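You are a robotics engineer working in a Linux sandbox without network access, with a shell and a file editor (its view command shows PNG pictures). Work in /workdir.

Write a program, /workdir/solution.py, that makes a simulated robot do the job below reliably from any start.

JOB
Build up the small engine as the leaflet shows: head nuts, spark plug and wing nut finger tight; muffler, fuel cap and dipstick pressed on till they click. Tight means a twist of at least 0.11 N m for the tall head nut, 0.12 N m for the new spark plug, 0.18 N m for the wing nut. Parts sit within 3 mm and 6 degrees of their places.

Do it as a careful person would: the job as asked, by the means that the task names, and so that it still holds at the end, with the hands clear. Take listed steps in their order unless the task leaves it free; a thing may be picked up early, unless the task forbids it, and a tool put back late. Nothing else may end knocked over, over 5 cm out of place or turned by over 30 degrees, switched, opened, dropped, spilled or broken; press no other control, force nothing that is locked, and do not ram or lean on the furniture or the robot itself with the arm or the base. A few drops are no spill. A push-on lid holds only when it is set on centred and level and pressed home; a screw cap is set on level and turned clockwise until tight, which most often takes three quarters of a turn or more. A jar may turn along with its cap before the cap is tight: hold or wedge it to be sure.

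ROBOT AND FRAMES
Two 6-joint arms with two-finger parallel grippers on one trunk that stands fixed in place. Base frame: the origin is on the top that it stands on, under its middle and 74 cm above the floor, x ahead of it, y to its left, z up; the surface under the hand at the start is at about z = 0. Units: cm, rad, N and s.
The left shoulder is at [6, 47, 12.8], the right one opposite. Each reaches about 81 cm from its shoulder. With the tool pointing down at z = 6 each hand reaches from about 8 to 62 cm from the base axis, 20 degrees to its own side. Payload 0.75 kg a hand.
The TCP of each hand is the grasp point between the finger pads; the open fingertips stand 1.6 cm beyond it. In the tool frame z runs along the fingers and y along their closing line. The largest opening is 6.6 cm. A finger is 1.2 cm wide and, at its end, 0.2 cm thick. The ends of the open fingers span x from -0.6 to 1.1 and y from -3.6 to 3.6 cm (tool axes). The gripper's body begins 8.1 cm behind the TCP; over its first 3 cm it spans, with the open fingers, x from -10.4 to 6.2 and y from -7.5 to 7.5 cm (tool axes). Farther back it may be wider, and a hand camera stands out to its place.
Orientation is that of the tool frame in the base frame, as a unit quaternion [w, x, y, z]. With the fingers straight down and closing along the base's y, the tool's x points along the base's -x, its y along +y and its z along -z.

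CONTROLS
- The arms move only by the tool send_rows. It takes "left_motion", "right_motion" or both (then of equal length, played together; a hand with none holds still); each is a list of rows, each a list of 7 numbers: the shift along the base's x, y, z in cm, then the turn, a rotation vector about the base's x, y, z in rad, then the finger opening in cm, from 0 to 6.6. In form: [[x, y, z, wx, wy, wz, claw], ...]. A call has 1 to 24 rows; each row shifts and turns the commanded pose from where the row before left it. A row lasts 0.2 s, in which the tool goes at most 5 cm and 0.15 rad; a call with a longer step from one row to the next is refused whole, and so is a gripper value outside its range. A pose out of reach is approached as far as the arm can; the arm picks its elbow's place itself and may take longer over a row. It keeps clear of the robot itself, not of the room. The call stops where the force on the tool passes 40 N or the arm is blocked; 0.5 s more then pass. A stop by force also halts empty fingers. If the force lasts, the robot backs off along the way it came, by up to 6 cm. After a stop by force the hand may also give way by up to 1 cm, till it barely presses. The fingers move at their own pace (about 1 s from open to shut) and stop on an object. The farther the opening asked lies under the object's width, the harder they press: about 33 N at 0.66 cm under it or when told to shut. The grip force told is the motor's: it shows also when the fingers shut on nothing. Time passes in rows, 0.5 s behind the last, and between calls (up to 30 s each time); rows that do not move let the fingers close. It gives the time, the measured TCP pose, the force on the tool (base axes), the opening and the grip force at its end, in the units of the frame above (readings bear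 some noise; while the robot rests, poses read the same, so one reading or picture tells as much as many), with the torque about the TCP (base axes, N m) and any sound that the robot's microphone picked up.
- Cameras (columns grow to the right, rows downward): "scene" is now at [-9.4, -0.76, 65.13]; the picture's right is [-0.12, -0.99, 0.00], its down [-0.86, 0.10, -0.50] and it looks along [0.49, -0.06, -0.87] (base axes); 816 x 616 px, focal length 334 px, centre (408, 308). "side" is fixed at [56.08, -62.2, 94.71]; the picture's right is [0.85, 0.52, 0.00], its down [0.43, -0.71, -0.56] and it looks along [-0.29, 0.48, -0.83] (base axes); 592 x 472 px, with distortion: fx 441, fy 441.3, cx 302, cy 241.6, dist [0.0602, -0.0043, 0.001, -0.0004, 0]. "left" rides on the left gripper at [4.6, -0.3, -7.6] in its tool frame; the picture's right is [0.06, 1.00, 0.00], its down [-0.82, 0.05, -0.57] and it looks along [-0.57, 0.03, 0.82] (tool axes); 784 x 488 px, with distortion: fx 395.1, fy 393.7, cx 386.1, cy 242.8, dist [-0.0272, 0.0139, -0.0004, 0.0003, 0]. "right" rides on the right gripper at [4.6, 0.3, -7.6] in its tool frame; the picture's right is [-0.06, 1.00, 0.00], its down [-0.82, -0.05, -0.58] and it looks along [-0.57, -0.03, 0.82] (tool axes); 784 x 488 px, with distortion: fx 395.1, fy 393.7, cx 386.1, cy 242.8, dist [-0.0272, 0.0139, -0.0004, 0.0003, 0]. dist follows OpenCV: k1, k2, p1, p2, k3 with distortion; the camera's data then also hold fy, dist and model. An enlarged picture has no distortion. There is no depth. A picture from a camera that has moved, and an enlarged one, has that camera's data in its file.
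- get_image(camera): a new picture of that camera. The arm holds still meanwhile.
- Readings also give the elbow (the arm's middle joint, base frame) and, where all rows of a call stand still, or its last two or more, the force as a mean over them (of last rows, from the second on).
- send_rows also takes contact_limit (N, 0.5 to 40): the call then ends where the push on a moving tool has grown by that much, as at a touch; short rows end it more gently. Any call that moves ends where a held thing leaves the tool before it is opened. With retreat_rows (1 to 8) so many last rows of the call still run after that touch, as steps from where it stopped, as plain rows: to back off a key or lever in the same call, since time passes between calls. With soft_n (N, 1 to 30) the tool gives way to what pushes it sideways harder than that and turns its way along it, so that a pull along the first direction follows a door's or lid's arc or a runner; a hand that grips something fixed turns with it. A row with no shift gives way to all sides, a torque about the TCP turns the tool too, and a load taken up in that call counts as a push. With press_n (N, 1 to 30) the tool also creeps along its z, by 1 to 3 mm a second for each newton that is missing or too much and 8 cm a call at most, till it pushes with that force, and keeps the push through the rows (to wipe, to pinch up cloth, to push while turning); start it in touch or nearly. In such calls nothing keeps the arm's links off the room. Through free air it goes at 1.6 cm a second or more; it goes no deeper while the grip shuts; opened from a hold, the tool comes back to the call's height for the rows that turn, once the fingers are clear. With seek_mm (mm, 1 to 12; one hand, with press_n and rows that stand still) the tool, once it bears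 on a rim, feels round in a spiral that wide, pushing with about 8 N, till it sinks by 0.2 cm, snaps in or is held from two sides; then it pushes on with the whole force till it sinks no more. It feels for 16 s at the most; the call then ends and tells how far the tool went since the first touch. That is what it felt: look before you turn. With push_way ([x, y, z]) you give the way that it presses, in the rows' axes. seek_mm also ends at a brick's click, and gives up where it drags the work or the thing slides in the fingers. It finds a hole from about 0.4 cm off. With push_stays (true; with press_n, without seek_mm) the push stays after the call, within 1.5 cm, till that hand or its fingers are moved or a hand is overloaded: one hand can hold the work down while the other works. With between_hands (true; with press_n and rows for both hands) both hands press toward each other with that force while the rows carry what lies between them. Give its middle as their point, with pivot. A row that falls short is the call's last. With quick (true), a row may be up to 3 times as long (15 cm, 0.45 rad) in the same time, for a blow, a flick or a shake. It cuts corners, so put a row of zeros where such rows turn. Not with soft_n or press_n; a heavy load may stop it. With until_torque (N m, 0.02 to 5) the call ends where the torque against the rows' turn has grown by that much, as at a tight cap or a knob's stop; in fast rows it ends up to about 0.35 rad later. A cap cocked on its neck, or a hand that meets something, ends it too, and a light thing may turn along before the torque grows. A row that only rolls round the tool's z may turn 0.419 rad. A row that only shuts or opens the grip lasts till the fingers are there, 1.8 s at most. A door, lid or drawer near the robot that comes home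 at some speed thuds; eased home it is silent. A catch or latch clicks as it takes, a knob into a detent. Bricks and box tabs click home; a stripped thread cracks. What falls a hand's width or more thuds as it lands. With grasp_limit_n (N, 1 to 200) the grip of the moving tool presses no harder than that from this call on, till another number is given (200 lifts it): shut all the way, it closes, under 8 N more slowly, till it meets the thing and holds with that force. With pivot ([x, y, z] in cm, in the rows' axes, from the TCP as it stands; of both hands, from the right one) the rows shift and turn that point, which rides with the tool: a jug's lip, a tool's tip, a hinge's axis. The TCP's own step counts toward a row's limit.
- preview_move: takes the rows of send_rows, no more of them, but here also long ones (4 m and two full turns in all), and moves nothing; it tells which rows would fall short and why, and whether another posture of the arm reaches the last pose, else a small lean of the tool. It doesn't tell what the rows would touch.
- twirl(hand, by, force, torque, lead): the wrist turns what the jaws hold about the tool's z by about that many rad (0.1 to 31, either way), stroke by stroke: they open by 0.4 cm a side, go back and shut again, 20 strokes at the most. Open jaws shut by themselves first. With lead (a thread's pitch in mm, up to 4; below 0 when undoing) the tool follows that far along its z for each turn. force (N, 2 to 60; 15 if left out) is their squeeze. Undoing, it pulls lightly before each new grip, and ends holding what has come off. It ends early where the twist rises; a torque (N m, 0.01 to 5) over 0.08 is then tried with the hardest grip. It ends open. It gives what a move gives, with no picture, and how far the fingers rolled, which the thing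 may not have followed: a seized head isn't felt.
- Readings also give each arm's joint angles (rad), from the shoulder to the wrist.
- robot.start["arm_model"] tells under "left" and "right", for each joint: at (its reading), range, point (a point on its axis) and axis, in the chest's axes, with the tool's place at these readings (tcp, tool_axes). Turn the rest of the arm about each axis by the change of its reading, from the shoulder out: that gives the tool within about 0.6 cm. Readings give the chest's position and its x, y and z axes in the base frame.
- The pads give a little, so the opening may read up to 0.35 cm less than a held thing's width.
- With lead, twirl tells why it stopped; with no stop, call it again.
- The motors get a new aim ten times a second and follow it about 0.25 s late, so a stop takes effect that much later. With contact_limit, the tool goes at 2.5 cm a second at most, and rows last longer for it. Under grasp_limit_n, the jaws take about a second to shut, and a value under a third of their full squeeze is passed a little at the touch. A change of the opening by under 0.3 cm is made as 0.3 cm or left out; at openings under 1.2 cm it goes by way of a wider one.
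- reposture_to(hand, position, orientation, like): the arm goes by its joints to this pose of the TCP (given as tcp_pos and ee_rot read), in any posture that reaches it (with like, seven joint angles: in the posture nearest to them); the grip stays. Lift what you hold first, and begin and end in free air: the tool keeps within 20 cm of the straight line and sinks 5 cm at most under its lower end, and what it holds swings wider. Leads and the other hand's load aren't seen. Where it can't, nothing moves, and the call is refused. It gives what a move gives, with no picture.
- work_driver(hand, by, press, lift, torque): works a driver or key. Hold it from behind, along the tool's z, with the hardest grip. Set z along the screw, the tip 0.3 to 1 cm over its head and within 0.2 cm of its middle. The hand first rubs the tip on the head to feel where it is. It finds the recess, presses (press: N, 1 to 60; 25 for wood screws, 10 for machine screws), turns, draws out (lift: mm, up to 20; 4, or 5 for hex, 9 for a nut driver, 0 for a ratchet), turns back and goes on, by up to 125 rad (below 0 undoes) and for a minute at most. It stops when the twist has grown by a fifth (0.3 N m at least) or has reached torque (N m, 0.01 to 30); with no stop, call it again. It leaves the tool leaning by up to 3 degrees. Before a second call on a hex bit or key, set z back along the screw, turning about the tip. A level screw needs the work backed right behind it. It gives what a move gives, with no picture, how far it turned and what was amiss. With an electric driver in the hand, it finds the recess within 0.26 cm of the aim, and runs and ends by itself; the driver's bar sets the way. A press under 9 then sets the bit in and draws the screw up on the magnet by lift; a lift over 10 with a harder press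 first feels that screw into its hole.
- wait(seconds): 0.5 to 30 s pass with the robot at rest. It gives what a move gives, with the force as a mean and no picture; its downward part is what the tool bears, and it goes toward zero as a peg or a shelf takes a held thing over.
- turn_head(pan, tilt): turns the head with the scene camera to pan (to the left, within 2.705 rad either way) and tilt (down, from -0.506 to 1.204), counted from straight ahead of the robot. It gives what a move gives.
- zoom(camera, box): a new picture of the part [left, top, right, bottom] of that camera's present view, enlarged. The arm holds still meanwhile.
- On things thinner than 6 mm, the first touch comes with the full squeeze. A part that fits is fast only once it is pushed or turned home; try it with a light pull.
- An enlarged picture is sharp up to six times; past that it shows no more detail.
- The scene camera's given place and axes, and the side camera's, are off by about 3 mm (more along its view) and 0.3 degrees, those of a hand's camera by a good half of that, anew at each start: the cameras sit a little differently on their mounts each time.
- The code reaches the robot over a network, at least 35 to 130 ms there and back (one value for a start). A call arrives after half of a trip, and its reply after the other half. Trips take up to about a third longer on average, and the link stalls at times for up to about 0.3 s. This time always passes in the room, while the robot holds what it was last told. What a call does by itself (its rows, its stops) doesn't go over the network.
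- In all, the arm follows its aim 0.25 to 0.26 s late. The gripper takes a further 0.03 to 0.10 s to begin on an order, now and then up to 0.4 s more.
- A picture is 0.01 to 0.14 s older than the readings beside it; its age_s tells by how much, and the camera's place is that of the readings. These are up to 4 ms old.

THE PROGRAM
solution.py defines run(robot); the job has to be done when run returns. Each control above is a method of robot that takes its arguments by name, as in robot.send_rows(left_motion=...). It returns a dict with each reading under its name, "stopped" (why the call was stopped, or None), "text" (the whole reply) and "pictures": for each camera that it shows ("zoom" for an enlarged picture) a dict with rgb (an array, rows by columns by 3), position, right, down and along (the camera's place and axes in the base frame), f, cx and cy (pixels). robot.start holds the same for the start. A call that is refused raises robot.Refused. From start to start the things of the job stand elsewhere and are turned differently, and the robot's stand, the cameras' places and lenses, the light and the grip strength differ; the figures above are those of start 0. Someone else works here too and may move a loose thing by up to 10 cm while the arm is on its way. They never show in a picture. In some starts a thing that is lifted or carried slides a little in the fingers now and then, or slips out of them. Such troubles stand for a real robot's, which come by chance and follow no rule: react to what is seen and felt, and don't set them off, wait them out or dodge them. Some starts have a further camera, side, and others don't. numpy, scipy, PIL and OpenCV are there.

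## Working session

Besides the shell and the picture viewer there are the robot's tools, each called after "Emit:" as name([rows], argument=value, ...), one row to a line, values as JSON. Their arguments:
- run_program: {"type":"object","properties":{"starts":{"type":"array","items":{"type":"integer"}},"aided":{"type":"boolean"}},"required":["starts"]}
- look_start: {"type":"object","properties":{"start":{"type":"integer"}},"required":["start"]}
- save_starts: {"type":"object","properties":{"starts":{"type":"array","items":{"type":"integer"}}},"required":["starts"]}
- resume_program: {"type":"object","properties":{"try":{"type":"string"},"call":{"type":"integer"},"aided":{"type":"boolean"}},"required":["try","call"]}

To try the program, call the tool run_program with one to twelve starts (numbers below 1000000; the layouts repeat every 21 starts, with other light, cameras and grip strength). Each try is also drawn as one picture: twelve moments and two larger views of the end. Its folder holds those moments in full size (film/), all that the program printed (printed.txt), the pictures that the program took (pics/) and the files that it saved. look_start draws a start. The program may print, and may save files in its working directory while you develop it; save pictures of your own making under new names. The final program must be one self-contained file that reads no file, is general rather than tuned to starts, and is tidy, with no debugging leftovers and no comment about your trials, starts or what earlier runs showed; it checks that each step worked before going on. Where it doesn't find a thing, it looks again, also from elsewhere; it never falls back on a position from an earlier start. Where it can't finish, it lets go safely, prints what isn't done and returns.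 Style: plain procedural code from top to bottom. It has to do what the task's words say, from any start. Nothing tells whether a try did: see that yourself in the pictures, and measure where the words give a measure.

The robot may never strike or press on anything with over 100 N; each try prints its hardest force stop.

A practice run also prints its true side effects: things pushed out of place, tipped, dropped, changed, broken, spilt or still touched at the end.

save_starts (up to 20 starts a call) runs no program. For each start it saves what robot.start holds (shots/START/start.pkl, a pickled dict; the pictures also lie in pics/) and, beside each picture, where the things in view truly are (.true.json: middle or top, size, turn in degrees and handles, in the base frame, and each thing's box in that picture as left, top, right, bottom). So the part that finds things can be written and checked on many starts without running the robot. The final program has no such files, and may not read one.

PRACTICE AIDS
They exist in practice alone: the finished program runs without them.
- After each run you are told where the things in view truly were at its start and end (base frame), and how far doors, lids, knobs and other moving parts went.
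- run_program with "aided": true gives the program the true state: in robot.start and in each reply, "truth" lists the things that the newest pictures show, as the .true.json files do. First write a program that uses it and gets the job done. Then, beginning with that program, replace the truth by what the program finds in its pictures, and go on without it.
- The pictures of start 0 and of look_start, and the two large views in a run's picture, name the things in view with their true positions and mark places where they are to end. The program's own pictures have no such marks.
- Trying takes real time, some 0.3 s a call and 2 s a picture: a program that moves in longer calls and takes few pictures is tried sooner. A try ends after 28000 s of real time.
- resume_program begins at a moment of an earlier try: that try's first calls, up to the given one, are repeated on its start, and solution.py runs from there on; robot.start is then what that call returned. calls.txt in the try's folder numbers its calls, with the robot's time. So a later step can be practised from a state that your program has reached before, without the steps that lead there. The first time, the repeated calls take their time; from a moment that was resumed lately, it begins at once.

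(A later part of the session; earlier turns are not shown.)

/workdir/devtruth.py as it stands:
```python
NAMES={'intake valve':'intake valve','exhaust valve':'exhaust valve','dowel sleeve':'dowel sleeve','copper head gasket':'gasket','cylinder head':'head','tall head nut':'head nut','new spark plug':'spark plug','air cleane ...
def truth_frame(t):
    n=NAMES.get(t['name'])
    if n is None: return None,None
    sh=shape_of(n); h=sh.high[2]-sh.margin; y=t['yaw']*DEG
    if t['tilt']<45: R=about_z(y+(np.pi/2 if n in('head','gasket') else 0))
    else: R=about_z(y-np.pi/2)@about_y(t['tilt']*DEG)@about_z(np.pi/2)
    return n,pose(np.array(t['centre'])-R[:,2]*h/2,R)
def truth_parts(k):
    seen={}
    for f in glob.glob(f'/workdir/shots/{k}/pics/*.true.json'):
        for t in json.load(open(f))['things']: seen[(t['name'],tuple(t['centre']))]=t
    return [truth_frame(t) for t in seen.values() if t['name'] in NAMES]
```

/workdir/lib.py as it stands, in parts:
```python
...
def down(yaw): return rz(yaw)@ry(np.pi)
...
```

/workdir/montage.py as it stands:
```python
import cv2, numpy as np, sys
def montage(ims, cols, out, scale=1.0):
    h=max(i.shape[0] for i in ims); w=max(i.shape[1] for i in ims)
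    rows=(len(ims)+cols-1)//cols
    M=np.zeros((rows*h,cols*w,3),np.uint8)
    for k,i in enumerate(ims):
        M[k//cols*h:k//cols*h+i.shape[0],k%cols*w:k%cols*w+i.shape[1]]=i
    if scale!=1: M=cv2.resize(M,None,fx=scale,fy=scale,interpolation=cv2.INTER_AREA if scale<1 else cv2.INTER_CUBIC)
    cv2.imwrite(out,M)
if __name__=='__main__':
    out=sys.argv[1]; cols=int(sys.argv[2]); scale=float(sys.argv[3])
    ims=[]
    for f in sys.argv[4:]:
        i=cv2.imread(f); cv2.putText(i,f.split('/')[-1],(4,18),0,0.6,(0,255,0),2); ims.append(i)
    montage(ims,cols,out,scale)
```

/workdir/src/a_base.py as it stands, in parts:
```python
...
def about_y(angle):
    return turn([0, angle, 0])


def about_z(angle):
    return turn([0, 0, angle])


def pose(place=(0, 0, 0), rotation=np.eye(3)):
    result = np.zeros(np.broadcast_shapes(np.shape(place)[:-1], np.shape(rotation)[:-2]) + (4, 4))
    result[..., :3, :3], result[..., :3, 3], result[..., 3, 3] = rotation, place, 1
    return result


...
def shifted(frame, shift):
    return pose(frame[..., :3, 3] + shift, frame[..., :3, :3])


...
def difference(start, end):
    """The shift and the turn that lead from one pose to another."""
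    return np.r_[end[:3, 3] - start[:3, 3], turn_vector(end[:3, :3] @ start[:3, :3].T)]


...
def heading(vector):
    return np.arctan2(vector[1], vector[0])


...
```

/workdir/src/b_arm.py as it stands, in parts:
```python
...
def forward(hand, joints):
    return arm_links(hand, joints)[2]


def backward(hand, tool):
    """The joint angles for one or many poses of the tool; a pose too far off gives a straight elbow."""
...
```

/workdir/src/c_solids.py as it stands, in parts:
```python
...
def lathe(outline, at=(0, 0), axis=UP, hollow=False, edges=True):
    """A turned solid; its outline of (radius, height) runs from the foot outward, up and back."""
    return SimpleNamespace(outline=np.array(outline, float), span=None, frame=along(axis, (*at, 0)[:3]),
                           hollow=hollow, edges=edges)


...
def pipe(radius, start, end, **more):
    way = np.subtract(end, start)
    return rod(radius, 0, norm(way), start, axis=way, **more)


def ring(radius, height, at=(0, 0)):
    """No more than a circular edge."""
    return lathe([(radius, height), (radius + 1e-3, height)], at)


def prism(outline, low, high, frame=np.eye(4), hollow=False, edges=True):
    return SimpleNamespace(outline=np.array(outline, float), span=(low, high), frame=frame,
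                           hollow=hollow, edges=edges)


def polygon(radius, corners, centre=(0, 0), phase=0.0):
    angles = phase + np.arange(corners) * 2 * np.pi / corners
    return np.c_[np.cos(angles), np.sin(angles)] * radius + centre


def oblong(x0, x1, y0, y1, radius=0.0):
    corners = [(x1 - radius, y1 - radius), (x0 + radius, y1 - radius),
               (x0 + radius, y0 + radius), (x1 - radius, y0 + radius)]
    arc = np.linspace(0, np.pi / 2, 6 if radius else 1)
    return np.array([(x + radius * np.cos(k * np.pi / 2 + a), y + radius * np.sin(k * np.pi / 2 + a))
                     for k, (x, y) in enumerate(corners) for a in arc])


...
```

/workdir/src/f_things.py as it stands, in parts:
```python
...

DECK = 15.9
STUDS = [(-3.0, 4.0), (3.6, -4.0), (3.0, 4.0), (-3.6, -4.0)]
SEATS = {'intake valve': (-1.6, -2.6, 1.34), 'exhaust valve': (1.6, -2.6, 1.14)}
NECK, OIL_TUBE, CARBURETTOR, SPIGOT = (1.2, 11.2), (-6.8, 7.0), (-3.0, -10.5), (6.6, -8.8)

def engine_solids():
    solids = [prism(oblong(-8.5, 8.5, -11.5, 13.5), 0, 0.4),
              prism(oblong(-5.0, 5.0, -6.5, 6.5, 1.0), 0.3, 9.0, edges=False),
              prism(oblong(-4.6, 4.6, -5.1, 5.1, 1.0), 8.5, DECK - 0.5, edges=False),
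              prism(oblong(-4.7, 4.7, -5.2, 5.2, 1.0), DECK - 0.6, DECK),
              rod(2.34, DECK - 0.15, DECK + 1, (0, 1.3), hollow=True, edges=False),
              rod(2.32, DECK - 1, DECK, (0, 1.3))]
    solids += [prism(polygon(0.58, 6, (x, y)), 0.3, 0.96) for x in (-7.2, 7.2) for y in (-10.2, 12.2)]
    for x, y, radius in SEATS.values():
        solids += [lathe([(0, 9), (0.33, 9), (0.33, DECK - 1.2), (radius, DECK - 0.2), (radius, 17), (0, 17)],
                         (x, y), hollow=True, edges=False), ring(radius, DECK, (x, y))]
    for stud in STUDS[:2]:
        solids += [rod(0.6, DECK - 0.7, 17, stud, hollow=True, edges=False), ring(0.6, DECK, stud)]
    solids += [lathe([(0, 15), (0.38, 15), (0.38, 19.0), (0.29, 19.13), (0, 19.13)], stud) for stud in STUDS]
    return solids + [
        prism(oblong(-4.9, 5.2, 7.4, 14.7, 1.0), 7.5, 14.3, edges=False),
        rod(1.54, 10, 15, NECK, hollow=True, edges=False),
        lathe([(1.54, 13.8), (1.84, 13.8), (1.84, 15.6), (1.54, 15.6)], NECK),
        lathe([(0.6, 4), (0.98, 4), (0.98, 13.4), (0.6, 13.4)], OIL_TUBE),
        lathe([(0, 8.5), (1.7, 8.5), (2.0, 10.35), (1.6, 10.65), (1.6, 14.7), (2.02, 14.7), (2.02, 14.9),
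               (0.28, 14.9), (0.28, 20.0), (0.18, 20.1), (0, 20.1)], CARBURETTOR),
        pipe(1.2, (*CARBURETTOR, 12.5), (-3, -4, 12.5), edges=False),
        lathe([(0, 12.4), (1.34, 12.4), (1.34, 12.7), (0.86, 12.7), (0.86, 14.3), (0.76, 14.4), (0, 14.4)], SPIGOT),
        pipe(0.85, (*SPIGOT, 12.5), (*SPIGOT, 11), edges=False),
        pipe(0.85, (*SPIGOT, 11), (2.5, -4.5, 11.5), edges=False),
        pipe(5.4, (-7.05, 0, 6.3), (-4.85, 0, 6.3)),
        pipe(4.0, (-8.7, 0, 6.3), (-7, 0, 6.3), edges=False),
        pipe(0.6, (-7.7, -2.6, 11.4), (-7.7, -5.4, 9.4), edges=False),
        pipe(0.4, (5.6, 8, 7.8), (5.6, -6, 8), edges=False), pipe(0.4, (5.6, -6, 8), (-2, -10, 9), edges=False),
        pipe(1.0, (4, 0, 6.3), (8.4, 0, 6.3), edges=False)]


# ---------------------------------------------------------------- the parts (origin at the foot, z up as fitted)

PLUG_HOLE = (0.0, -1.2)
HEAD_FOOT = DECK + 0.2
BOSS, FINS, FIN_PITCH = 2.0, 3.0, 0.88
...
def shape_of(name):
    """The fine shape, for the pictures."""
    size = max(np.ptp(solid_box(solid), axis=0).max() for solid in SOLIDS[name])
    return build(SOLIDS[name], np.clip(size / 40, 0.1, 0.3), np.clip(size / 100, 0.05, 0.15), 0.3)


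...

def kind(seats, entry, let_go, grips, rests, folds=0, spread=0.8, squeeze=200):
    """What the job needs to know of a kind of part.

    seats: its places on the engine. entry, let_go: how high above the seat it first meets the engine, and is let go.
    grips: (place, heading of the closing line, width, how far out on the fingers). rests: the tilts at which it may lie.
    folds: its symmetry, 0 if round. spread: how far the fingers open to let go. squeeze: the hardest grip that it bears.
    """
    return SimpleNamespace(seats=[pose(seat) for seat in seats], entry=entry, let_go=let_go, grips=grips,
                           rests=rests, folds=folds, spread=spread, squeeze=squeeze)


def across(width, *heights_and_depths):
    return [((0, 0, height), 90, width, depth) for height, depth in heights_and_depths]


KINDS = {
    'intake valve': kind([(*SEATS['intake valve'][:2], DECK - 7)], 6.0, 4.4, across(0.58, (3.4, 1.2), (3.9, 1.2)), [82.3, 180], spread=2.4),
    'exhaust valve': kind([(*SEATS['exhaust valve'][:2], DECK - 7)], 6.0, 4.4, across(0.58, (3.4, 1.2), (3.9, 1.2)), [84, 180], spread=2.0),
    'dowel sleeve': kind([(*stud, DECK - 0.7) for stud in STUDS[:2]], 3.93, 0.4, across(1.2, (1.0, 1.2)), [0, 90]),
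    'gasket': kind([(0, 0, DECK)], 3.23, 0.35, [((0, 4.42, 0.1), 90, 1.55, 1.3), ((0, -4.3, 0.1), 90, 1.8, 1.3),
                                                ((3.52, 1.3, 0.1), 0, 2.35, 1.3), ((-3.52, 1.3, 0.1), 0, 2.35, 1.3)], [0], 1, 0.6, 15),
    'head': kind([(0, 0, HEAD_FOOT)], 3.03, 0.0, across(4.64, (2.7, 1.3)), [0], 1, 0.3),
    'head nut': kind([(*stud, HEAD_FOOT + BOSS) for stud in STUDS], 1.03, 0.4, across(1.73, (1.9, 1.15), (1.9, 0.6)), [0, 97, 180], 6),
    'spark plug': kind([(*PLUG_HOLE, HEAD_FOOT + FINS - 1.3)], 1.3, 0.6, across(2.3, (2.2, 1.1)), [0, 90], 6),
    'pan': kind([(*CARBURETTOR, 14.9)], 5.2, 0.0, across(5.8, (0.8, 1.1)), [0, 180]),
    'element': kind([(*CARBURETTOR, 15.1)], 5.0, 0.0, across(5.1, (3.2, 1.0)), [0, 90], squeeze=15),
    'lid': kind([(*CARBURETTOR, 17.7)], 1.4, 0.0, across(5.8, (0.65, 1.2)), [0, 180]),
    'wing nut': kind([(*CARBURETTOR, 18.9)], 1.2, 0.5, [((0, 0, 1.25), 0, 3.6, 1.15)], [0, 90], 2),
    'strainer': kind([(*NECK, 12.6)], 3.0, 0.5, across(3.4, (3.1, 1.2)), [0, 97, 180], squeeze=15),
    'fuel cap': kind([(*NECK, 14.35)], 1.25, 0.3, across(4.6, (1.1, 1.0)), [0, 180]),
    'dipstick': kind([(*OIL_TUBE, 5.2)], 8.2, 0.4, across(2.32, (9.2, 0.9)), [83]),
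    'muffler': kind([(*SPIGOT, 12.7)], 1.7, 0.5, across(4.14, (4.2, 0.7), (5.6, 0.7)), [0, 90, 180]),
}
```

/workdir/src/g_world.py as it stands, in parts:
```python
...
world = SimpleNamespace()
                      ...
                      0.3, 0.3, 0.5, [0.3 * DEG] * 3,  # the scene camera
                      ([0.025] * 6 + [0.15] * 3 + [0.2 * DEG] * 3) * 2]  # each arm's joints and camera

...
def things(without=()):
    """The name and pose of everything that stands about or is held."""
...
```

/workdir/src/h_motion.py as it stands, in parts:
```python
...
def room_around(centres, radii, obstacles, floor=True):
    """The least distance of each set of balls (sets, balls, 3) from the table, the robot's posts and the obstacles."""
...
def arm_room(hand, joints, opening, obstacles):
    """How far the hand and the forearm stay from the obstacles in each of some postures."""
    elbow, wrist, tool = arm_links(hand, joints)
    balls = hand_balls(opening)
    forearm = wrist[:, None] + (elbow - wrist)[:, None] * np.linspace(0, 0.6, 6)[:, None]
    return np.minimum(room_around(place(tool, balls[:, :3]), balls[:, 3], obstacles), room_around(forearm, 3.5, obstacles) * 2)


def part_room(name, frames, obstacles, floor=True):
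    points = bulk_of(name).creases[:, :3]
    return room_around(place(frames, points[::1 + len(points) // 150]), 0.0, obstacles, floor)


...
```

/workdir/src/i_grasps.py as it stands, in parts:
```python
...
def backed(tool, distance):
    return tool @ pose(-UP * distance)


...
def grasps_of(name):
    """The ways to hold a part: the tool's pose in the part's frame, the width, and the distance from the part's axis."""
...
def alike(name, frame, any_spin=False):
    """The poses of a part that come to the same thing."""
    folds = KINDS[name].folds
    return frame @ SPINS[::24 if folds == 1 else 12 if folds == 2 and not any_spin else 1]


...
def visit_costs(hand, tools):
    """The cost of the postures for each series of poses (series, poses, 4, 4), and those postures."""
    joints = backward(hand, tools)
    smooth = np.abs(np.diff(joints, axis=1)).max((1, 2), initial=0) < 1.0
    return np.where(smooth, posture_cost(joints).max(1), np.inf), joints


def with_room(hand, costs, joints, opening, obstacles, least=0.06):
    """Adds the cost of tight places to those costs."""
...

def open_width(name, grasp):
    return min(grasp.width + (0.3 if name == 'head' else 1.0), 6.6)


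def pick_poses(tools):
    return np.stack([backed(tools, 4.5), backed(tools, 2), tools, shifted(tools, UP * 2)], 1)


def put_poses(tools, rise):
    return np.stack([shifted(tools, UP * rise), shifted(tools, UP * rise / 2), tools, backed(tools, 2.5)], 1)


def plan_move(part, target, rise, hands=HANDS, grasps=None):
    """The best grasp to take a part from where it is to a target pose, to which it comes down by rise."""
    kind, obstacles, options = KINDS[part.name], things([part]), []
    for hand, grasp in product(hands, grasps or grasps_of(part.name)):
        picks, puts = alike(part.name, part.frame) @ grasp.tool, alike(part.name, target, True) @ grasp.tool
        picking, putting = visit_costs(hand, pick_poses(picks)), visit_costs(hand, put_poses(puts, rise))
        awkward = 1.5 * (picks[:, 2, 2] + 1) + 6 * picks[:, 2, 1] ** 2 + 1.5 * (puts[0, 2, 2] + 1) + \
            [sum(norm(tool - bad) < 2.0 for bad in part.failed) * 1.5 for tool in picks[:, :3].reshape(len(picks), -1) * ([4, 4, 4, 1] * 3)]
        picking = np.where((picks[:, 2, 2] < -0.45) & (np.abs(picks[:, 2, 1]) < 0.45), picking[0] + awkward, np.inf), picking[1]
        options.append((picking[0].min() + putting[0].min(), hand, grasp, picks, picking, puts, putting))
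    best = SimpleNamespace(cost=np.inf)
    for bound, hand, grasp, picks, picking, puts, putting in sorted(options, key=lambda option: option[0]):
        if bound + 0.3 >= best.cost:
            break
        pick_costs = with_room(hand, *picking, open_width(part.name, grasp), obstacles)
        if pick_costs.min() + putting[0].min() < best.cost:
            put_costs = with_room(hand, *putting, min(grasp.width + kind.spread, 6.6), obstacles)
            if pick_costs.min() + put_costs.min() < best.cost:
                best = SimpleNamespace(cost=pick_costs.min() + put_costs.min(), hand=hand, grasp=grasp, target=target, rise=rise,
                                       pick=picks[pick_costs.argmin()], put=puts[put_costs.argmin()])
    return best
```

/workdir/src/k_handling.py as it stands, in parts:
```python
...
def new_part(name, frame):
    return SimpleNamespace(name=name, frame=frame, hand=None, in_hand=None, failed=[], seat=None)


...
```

View /workdir/v/a.png

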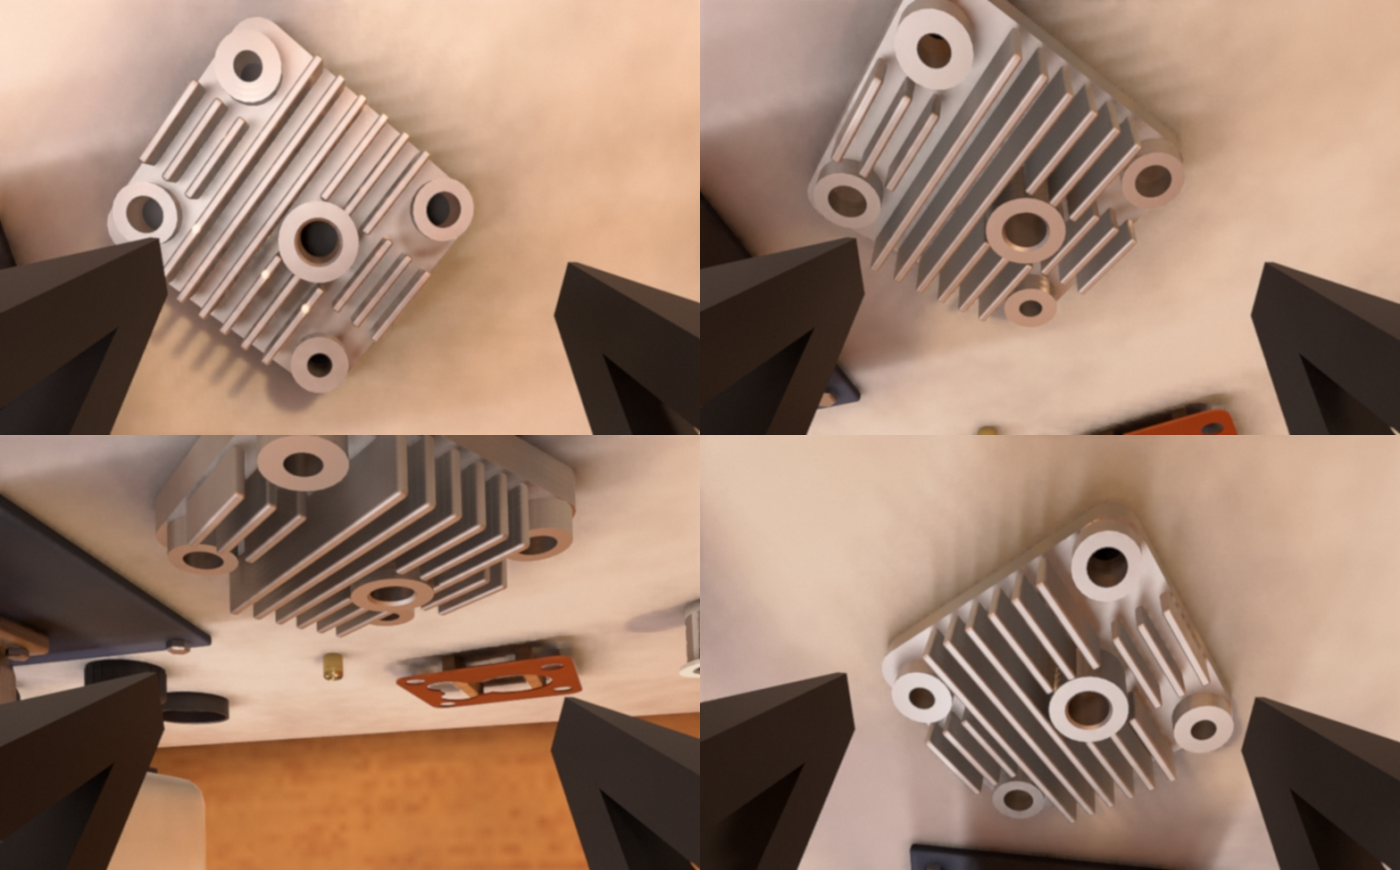

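```bash
cd /workdir && python3 - <<'EOF'
import re
s=open('src/f_things.py').read()
s=s.replace("DECK = 15.9","DECK = 16.0")
a=s.index("def engine_solids"); b=s.index("# ---------------------------------------------------------------- the parts")
s=s[:a]+'''def engine_solids():
    solids = [prism(oblong(-8.5, 8.5, -11.5, 13.5), 0, 0.5),
              prism(oblong(-5.0, 5.0, -6.5, 6.5, 1.0), 0.3, 9.1, edges=False),
              prism(oblong(-4.6, 4.6, -5.1, 5.1, 1.0), 8.5, DECK - 0.5, edges=False),
              prism(oblong(-4.7, 4.7, -5.2, 5.2, 1.0), DECK - 0.6, DECK),
              rod(2.34, DECK - 0.15, DECK + 1, (0, 1.3), hollow=True, edges=False),
              rod(2.32, DECK - 1, DECK, (0, 1.3))]
    solids += [prism(polygon(0.58, 6, (x, y)), 0.3, 1.06) for x in (-7.2, 7.2) for y in (-10.2, 12.2)]
    for x, y, radius in SEATS.values():
        solids += [lathe([(0, 9), (0.33, 9), (0.33, DECK - 1.2), (radius, DECK - 0.2), (radius, 17), (0, 17)],
                         (x, y), hollow=True, edges=False), ring(radius, DECK, (x, y))]
    for stud in STUDS[:2]:
        solids += [rod(0.6, DECK - 0.7, 17, stud, hollow=True, edges=False), ring(0.6, DECK, stud)]
    solids += [lathe([(0, 15), (0.38, 15), (0.38, 19.1), (0.29, 19.23), (0, 19.23)], stud) for stud in STUDS]
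    return solids + [
        prism(oblong(-4.9, 5.2, 7.4, 14.7, 1.0), 7.6, 14.4, edges=False),
        rod(1.54, 10, 15, NECK, hollow=True, edges=False),
        lathe([(1.54, 13.9), (1.84, 13.9), (1.84, 15.7), (1.54, 15.7)], NECK),
        lathe([(0.6, 4), (0.98, 4), (0.98, 13.5), (0.6, 13.5)], OIL_TUBE),
        lathe([(0, 8.6), (1.7, 8.6), (2.0, 10.45), (1.6, 10.75), (1.6, 14.8), (2.02, 14.8), (2.02, 15.0),
               (0.28, 15.0), (0.28, 20.1), (0.18, 20.2), (0, 20.2)], CARBURETTOR),
        pipe(1.2, (*CARBURETTOR, 12.6), (-3, -4, 12.6), edges=False),
        lathe([(0, 12.5), (1.34, 12.5), (1.34, 12.8), (0.86, 12.8), (0.86, 14.4), (0.76, 14.5), (0, 14.5)], SPIGOT),
        pipe(0.85, (*SPIGOT, 12.6), (*SPIGOT, 11.1), edges=False),
        pipe(0.85, (*SPIGOT, 11.1), (2.5, -4.5, 11.6), edges=False),
        pipe(5.4, (-7.05, 0, 6.4), (-4.85, 0, 6.4)),
        pipe(4.0, (-8.7, 0, 6.4), (-7, 0, 6.4), edges=False),
        pipe(0.6, (-7.7, -2.6, 11.5), (-7.7, -5.4, 9.5), edges=False),
        pipe(0.4, (5.6, 8, 7.9), (5.6, -6, 8.1), edges=False), pipe(0.4, (5.6, -6, 8.1), (-2, -10, 9.1), edges=False),
        pipe(1.0, (4, 0, 6.4), (8.4, 0, 6.4), edges=False)]


'''+s[b:]
a=s.index("def kind(")
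s=s[:a]+'''def kind(seats, entry, let_go, grips, rests, folds=0, spread=0.8, squeeze=200):
    """What the job needs to know of a kind of part.

    seats: its places on the engine. entry: how high above the seat it first meets the engine.
    let_go: the heights at which it may be let go, the best first.
    grips: (place, heading of the closing line, width, how far out on the fingers). rests: the tilts at which it may lie.
    folds: its symmetry, 0 if round. spread: how far the fingers open to let go. squeeze: the hardest grip that it bears.
    """
    return SimpleNamespace(seats=[pose(seat) for seat in seats], entry=entry, let_go=let_go, grips=grips,
                           rests=rests, folds=folds, spread=spread, squeeze=squeeze)


def across(width, *heights_and_depths):
    return [((0, 0, height), 90, width, depth) for height, depth in heights_and_depths]


KINDS = {
    'intake valve': kind([(*SEATS['intake valve'][:2], DECK - 7)], 6.0, [4.4, 4.9], across(0.58, (3.4, 1.2), (3.9, 1.2)), [82.3, 180], spread=2.4),
    'exhaust valve': kind([(*SEATS['exhaust valve'][:2], DECK - 7)], 6.0, [4.4, 4.9], across(0.58, (3.4, 1.2), (3.9, 1.2)), [84, 180], spread=2.0),
    'dowel sleeve': kind([(*stud, DECK - 0.7) for stud in STUDS[:2]], 3.93, [0.4, 0.9, 1.6], across(1.2, (1.0, 1.2)), [0, 90]),
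    'gasket': kind([(0, 0, DECK)], 3.23, [0.35, 0.9], [((0, 4.42, 0.1), 90, 1.55, 1.3), ((0, -4.3, 0.1), 90, 1.8, 1.3),
                                                       ((3.52, 1.3, 0.1), 0, 2.35, 1.3), ((-3.52, 1.3, 0.1), 0, 2.35, 1.3)], [0], 1, 0.6, 15),
    'head': kind([(0, 0, HEAD_FOOT)], 3.03, [0.0], [((0, -FIN_PITCH / 2, 2.7), 90, 5.52, 1.3)], [0], 1, 0.15),
    'head nut': kind([(*stud, HEAD_FOOT + BOSS) for stud in STUDS], 1.03, [0.4], across(1.73, (1.9, 1.15), (1.9, 0.6)), [0, 97, 180], 6),
    'spark plug': kind([(*PLUG_HOLE, HEAD_FOOT + FINS - 1.3)], 1.3, [0.6], across(2.3, (2.2, 1.1)), [0, 90], 6),
    'pan': kind([(*CARBURETTOR, 15.0)], 5.2, [0.0], across(5.8, (0.8, 1.1)), [0, 180]),
    'element': kind([(*CARBURETTOR, 15.3)], 4.9, [0.0], across(5.1, (3.2, 1.0)), [0, 90], squeeze=15),
    'lid': kind([(*CARBURETTOR, 18.0)], 1.3, [0.0], across(5.8, (0.65, 1.2)), [0, 180]),
    'wing nut': kind([(*CARBURETTOR, 19.2)], 1.0, [0.5], [((0, 0, 1.25), 0, 3.6, 1.15)], [0, 90], 2),
    'strainer': kind([(*NECK, 12.7)], 3.0, [0.5, 1.0], across(3.4, (3.1, 1.2)), [0, 97, 180], squeeze=15),
    'fuel cap': kind([(*NECK, 14.45)], 1.25, [0.3], across(4.6, (1.1, 1.0)), [0, 180]),
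    'dipstick': kind([(*OIL_TUBE, 5.3)], 8.2, [0.4], across(2.32, (9.2, 0.9)), [83]),
    'muffler': kind([(*SPIGOT, 12.8)], 1.7, [0.5], across(4.14, (4.2, 0.7), (5.6, 0.7)), [0, 90, 180]),
}
'''
open('src/f_things.py','w').write(s)
s=open('src/g_world.py').read()
s=s.replace("([0.025] * 6 + [0.15] * 3","([0.025, 0.01, 0.012, 0.06, 0.03, 0.03] + [0.15] * 3")
open('src/g_world.py','w').write(s)
s=open('src/i_grasps.py').read()
a=s.index("def open_width")
s=s[:a]+'''def open_width(name, grasp):
    return min(grasp.width + (0.4 if name == 'head' else 1.0), 6.6)


def goals_on_engine(name, seat):
    """The poses at which a part may be let go over its seat, with their costs and the height of the way down."""
    kind = KINDS[name]
    frames = [alike(name, shifted(world.engine @ seat, UP * height), True) for height in kind.let_go]
    heights = np.repeat(kind.let_go, len(frames[0]))
    return SimpleNamespace(frames=np.vstack(frames), costs=heights - heights[0], rises=kind.entry + 1.5 - heights, heights=heights)


def pick_options(part, hand, grasp):
    tools = alike(part.name, part.frame) @ grasp.tool
    tools = tools[(tools[:, 2, 2] < -0.45) & (np.abs(tools[:, 2, 1]) < 0.45)]
    costs, joints = visit_costs(hand, np.stack([backed(tools, 5.5), backed(tools, 2), tools, shifted(tools, UP * 3)], 1))
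    costs += 1.5 * (tools[:, 2, 2] + 1) + 6 * tools[:, 2, 1] ** 2
    for failed in part.failed:
        costs += 1.0 * (norm(tools[:, :3, 2] - failed[:3, 2], axis=1) + norm(np.cross(tools[:, :3, 1], failed[:3, 1]), axis=1) < 0.4)
    return SimpleNamespace(tools=tools, costs=costs, joints=joints)


def put_options(goals, hand, grip):
    tools = goals.frames @ grip
    index = np.nonzero((tools[:, 2, 2] < 0.15) & (np.abs(tools[:, 2, 1]) < 0.25))[0]
    tools, rises = tools[index], goals.rises[index, None] * UP
    costs, joints = visit_costs(hand, np.stack([shifted(tools, rises), shifted(tools, rises / 2), tools, backed(tools, 2.5)], 1))
    return SimpleNamespace(tools=tools, costs=costs + goals.costs[index] + 1.5 * (tools[:, 2, 2] + 1), joints=joints, index=index)


def plan_move(part, goals, hands=HANDS):
    """The best grasp to take a part from where it is to one of some goals."""
    obstacles, options = things([part]), []
    for hand, grasp in product(hands, grasps_of(part.name)):
        picks = pick_options(part, hand, grasp)
        if np.isfinite(picks.costs).any():
            puts = put_options(goals, hand, grasp.tool)
            options.append((picks.costs.min() + puts.costs.min(initial=np.inf), hand, grasp, picks, puts))
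    best = SimpleNamespace(cost=np.inf)
    for bound, hand, grasp, picks, puts in sorted(options, key=lambda option: option[0]):
        if bound + 0.3 >= best.cost:
            break
        pick_costs = with_room(hand, picks.costs, picks.joints, open_width(part.name, grasp), obstacles)
        if pick_costs.min() + puts.costs.min() < best.cost:
            put_costs = with_room(hand, puts.costs, puts.joints, min(grasp.width + KINDS[part.name].spread, 6.6), obstacles)
            if pick_costs.min() + put_costs.min() < best.cost:
                best = SimpleNamespace(cost=pick_costs.min() + put_costs.min(), hand=hand, grasp=grasp,
                                       pick=picks.tools[pick_costs.argmin()], put=puts.tools[put_costs.argmin()],
                                       goal=puts.index[put_costs.argmin()])
    return best


def resting_pose(name, spot, lean, yaw):
    """A part on the table with its middle over a spot, its top leaning by so many degrees towards yaw."""
    shape, rotation = shape_of(name), about_z(yaw) @ about_y(lean * DEG)
    low = (shape.creases[:, :3] @ rotation[2]).min()
    return pose((*(spot - (rotation @ shape.middle)[:2]), -low), rotation)


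def free_spots(part):
    """For each arm a roomy spot in easy reach, and one between the arms."""
    spots = np.mgrid[10:46:1.5, -48:48.1:1.5].reshape(2, -1).T
    around = np.vstack([polygon(radius, 12) for radius in (0.1, 2.5, 5)])
    balls = np.dstack([spots[:, None] + around, np.ones((len(spots), len(around)))])
    obstacles = things([part])
    room = np.minimum(room_around(balls, 0.0, obstacles, False), room_around(balls + UP * 8, 0.0, obstacles, False))
    reach = np.array([norm(spots - SHOULDER[hand][:2], axis=1) for hand in HANDS])
    merits = [room.clip(max=3) - 0.01 * (reach[k] - 38) ** 2 - 0.03 * norm(spots - part.frame[:2, 3], axis=1) for k in (0, 1)]
    return [spots[merit.argmax()] for merit in merits + [room.clip(max=3) - 0.01 * (reach.max(0) - 38) ** 2]]


def goals_on_table(part, goals):
    """Poses on the table from which the part could well be taken to its goals."""
    frames, costs = [], []
    for spot in free_spots(part):
        yaw = heading(SHOULDER[HANDS[int(spot[1] < 0)]][:2] - spot)
        for lean in set(KINDS[part.name].rests) - {180}:
            for swing in [0] if lean == 0 and KINDS[part.name].folds != 1 else [0, -50, 50] if lean else range(0, 360, 60):
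                frame = resting_pose(part.name, spot, lean, yaw + swing * DEG)
                if part_room(part.name, frame[None], things([part]), False)[0] > 1:
                    stand_in = SimpleNamespace(**{**vars(part), 'frame': frame, 'failed': []})
                    real, part.frame = part.frame, None
                    cost = plan_move(stand_in, goals).cost
                    part.frame = real
                    frames += list(alike(part.name, shifted(frame, UP * 0.1), lean == 0))
                    costs += [cost] * (len(frames) - len(costs))
    return SimpleNamespace(frames=np.reshape(frames, (-1, 4, 4)), costs=np.array(costs), rises=np.full(len(costs), 3.0))
'''
open('src/i_grasps.py','w').write(s)
EOF
cat > t_plan.py <<'EOF'
from dev import *
EXY={1:(32,-2.5),4:(32,7.5),5:(32,-7.5),6:(27,2.5),8:(32,-7.5),10:(32,-7.5),12:(27,2.5),15:(32,-2.5),19:(27,7.5)}
show=lambda b:f'{b.cost:.2f} '+(f'{b.hand[0]} {round(b.grasp.lean/DEG)} {backward(b.hand,b.pick).round(1)} {backward(b.hand,b.put).round(1)}' if b.cost<1e9 else '')
for k in map(int,sys.argv[2:]):
    world.engine=pose((*EXY.get(k,(32,2.5)),0)); world.parts=[new_part(n,f) for n,f in truth_parts(k)]
    world.furniture=[('stand',shifted(p.frame,[0,0,-1.2])) for p in world.parts if p.name=='gasket']+[('rack',pose((*p.frame[:2,3],0))) for p in world.parts if p.name=='spark plug']
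    for n,K in KINDS.items():
        for p,seat in zip([p for p in world.parts if p.name==n],K.seats):
            t=time.time(); G=goals_on_engine(n,seat); b=plan_move(p,G)
            if b.cost>float(sys.argv[1]):
                print(f'{k} {n:13s}',p.frame[:2,3].round(),show(b),round(time.time()-t,1))
                if b.cost>4:
                    T=goals_on_table(p,G); b=plan_move(p,T); print('      via',show(b),*((T.frames[b.goal][:3,3].round(),T.costs[b.goal].round(2)) if b.cost<1e9 else (T.costs.min(initial=99).round(1),)),round(time.time()-t,1))
            p.frame=world.engine@seat
EOF
python3 t_plan.py 0 0; python3 t_plan.py 4 3 5
```

```text
0 intake valve  [ 36. -14.] inf  0.7
      via inf  2.3 4.0
0 exhaust valve [45. -2.] 2.74 r -60 [ 0.6  1.   0.8  0.4  1.4 -1.6] [ 1.3  0.3  1.6 -1.2  1.  -1.4] 0.2
0 dowel sleeve  [35. 41.] 0.98 l 0 [-0.2  0.   2.3  0.   0.8 -0.1] [-1.1  0.4  1.2  0.   1.5 -0. ] 0.3
0 dowel sleeve  [57. 13.] 1.57 l 22 [-0.6  0.8  1.1 -0.   0.8  0. ] [-1.   0.5  1.1 -0.   1.2  0. ] 0.2
0 gasket        [50. 27.] 1.75 l 0 [-0.5  0.5  1.6 -0.   1.   0.9] [-1.1  0.5  1.1 -0.   1.6  0.5] 0.2
0 head          [18. 20.] 0.50 l 15 [-1.3 -0.1  2.4  0.3  0.7 -1.2] [-1.1  0.5  1.   0.2  1.6 -1.1] 0.1
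0 head nut      [  8. -23.] 2.84 r -82 [ 1.6 -0.3  2.7 -0.2  0.5  0.6] [ 1.5  0.5  1.4 -1.6  1.2 -1.2] 0.2
0 head nut      [ 20. -46.] 2.19 r 52 [-0.1  0.2  2.3  0.1  1.4  0.1] [ 0.9  0.1  1.7  0.7  0.5 -0.9] 0.1
0 head nut      [ 29. -22.] 2.36 r 52 [ 1.3  0.2  2.3 -1.   1.  -0.8] [ 1.2  0.3  1.4 -0.6  0.6  0.8] 0.2
0 head nut      [ 18. -21.] 2.22 r 52 [ 1.5  0.4  1.9 -0.5  1.4 -0.5] [ 0.9  0.1  1.8  0.9  0.7 -1.2] 0.2
0 spark plug    [ 44. -33.] 1.02 r 15 [ 0.3  0.1  2.   0.   0.7 -0.1] [ 1.1  0.5  0.9 -0.   1.5  0. ] 0.1
0 pan           [50.  6.] 2.48 r 45 [ 0.7  1.1  0.7  0.7  0.9 -1.2] [ 1.3 -0.   2.  -0.8  0.7  1.3] 0.3
0 element       [10. -0.] 0.35 r 0 [ 1.5  0.5  1.5 -0.   1.2  0.8] [ 1.   0.3  1.2  0.   1.6 -0. ] 0.1
0 lid           [ 21. -31.] 0.99 r 0 [ 0.8 -0.2  2.5  0.   0.8 -0.1] [ 1.   0.3  1.2  0.   1.6 -0. ] 0.2
0 wing nut      [ 37. -42.] 2.42 r -75 [ 0.   0.   2.4  0.4  0.6 -1.2] [0.6 0.6 1.3 1.2 1.9 1.2] 0.2
0 strainer      [20. -1.] 1.02 l -22 [-1.4  0.7  1.2  0.4  1.4  1.2] [-0.9  0.6  1.   0.1  2.   0.1] 0.4
5 intake valve  [ 35. -21.] inf  0.1
      via inf  2.3 3.7
5 head          [20. 33.] inf  0.0
      via 0.54 l 0 [-0.7 -0.3  2.6 -0.   0.8  0.2] [-1.4  0.5  1.4 -0.   1.2  1.1] [14.  0.  0.] 0.27 0.3
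5 head nut      [ 19. -13.] inf  0.2
      via inf  0.4 2.5
```

```bash
cd /workdir && cat > an4.py <<'EOF'
from dev import *
def jac(h,q):
    T=forward(h,q); return np.array([difference(T,forward(h,q+1e-5*e))/1e-5 for e in np.eye(6)]).T*np.r_[[.01]*3,[1]*3][:,None]
for d in ('008_start0','008_start3'):
    L=pickle.load(open(f'runs/{d}/log.pkl','rb')); X=[];Y=[]
    for tag,h,aim,cur,t,F,M,_ in L:
        if tag.startswith('ramp'):
            q=backward(h,cur); X.append(aim-q); Y.append(jac(h,q).T@np.r_[F,M])
    X=np.array(X).reshape(3,-1,6); Y=np.array(Y).reshape(3,-1,6)
    for x,y in zip(X,Y): print([round(np.polyfit(x[:,j],y[:,j],1)[0],1) for j in range(6)],np.round([np.corrcoef(x[:,j],y[:,j])[0,1] for j in range(6)],2),y.std(0))
EOF
python3 an4.py | sed 's/np.float64//g'
```

```text
[(-45.5), (-116.6), (-159.2), (-44.1), (-64.9), (-20.0)] [-0.63 -0.67 -0.52 -0.76 -0.19 -0.78] [0.34 1.68 2.14 0.2  1.36 0.09]
[(-46.6), (-122.8), (-178.4), (-81.2), (-32.2), (-17.1)] [-0.65 -0.87 -0.95 -0.8  -0.2  -0.54] [0.25 0.75 1.36 0.41 0.32 0.11]
[(-44.0), (-184.4), (-227.0), (-32.6), (-1.9), (-4.8)] [-0.5  -0.95 -0.82 -0.68 -0.01 -0.18] [0.4  1.65 1.64 0.23 0.59 0.11]
[(-59.1), (-79.1), (-10.9), (-39.4), (-105.7), (-18.0)] [-0.75 -0.58 -0.03 -0.58 -0.31 -0.78] [0.39 1.31 2.03 0.23 1.5  0.09]
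[(-32.6), (-109.0), (-129.8), (-98.5), (-60.5), (-18.5)] [-0.63 -0.86 -0.86 -0.81 -0.44 -0.65] [0.24 0.63 1.   0.41 0.33 0.12]
[(-50.2), (-189.0), (-236.2), (-24.9), (18.6), (-4.3)] [-0.57 -0.95 -0.85 -0.54  0.1  -0.23] [0.4  1.68 1.63 0.19 0.54 0.08]
```

```bash
cd /workdir && cat > t_why.py <<'EOF'
from dev import *
EXY={1:(32,-2.5),4:(32,7.5),5:(32,-7.5),6:(27,2.5),8:(32,-7.5),10:(32,-7.5),12:(27,2.5),15:(32,-2.5),19:(27,7.5)}
def why(p,top=4):
    O=things([p]); R=[]
    for h,g in product(HANDS,grasps_of(p.name)):
        o=pick_options(p,h,g)
        for T,c,J in zip(o.tools,o.costs,o.joints):
            if c<1e9:
                w=open_width(p.name,g); rooms={'floor':arm_room(h,J,w,[]).min()}
                for n,f in O: r=arm_room(h,J,w,[(n,f)]).min(); rooms.setdefault(n,r) if r<rooms['floor'] else 0
                R.append((min(rooms.values()),h,round(g.lean/DEG),g.at[2],round(c,1),T[:3,2].round(2),{k:round(float(v),2) for k,v in rooms.items()}))
    for r in sorted(R,key=lambda r:-r[0])[:top]: print('  ',*r[1:])
    print('  n',len(R))
if __name__=='__main__':
  for k,name,xy in [(0,'intake valve',None),(5,'intake valve',None),(5,'head nut',(19,-13))]:
    world.engine=pose((*EXY.get(k,(32,2.5)),0)); world.parts=[new_part(n,f) for n,f in truth_parts(k)]
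    world.furniture=[('stand',shifted(p.frame,[0,0,-1.2])) for p in world.parts if p.name=='gasket']+[('rack',pose((*p.frame[:2,3],0))) for p in world.parts if p.name=='spark plug']
    p=[p for p in world.parts if p.name==name and (xy is None or norm(p.frame[:2,3]-xy)<2)][0]; print(k,name,p.frame[:3,2:].T); why(p)
EOF
python3 t_why.py; python3 -c "
import cv2
a=cv2.imread('shots/5/pics/000_scene.png')[170:420,250:650]; b=cv2.imread('shots/0/pics/000_scene.png')[170:420,250:650]
import numpy as np; cv2.imwrite('v/a.png',cv2.resize(np.hstack([a,b]),None,fx=1.7,fy=1.7))"
```

```text
0 intake valve [[ -0.96  -0.26   0.14]
 [ 35.65 -13.6    0.21]]
   right -45 3.9 0.6 [ 0.58  0.16 -0.8 ] {'floor': 0.07, 'engine': 0.03}
   right 45 3.9 0.6 [ 0.58  0.16 -0.8 ] {'floor': 0.07, 'engine': 0.03}
   right 98 3.9 1.1 [-0.32  0.18 -0.93] {'floor': -0.06}
   right -98 3.9 0.5 [-0.32  0.18 -0.93] {'floor': -0.06}
  n 136
5 intake valve [[  0.94  -0.32   0.14]
 [ 35.02 -21.47   0.21]]
   right -68 3.4 0.2 [-0.24  0.08 -0.97] {'floor': 0.11, 'rack': 0.06}
   right 68 3.4 0.1 [-0.24  0.08 -0.97] {'floor': 0.11, 'rack': 0.06}
   right 60 3.4 0.1 [-0.35  0.12 -0.93] {'floor': 0.06, 'rack': -0.09}
   right -68 3.9 0.2 [-0.24  0.08 -0.97] {'floor': 0.18, 'rack': -0.09}
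  n 168
5 head nut [[ -0.29   0.95  -0.12]
 [ 18.68 -12.6    1.14]]
   right -45 1.9 0.8 [ 0.23 -0.75 -0.62] {'floor': 0.17, 'engine': -0.07}
   left 82 1.9 1.0 [ 0.32 -0.16 -0.93] {'floor': -0.09}
   right 82 1.9 0.5 [ 0.32 -0.16 -0.93] {'floor': -0.09}
   right -82 1.9 1.3 [ 0.32 -0.16 -0.93] {'floor': -0.09}
  n 232
```

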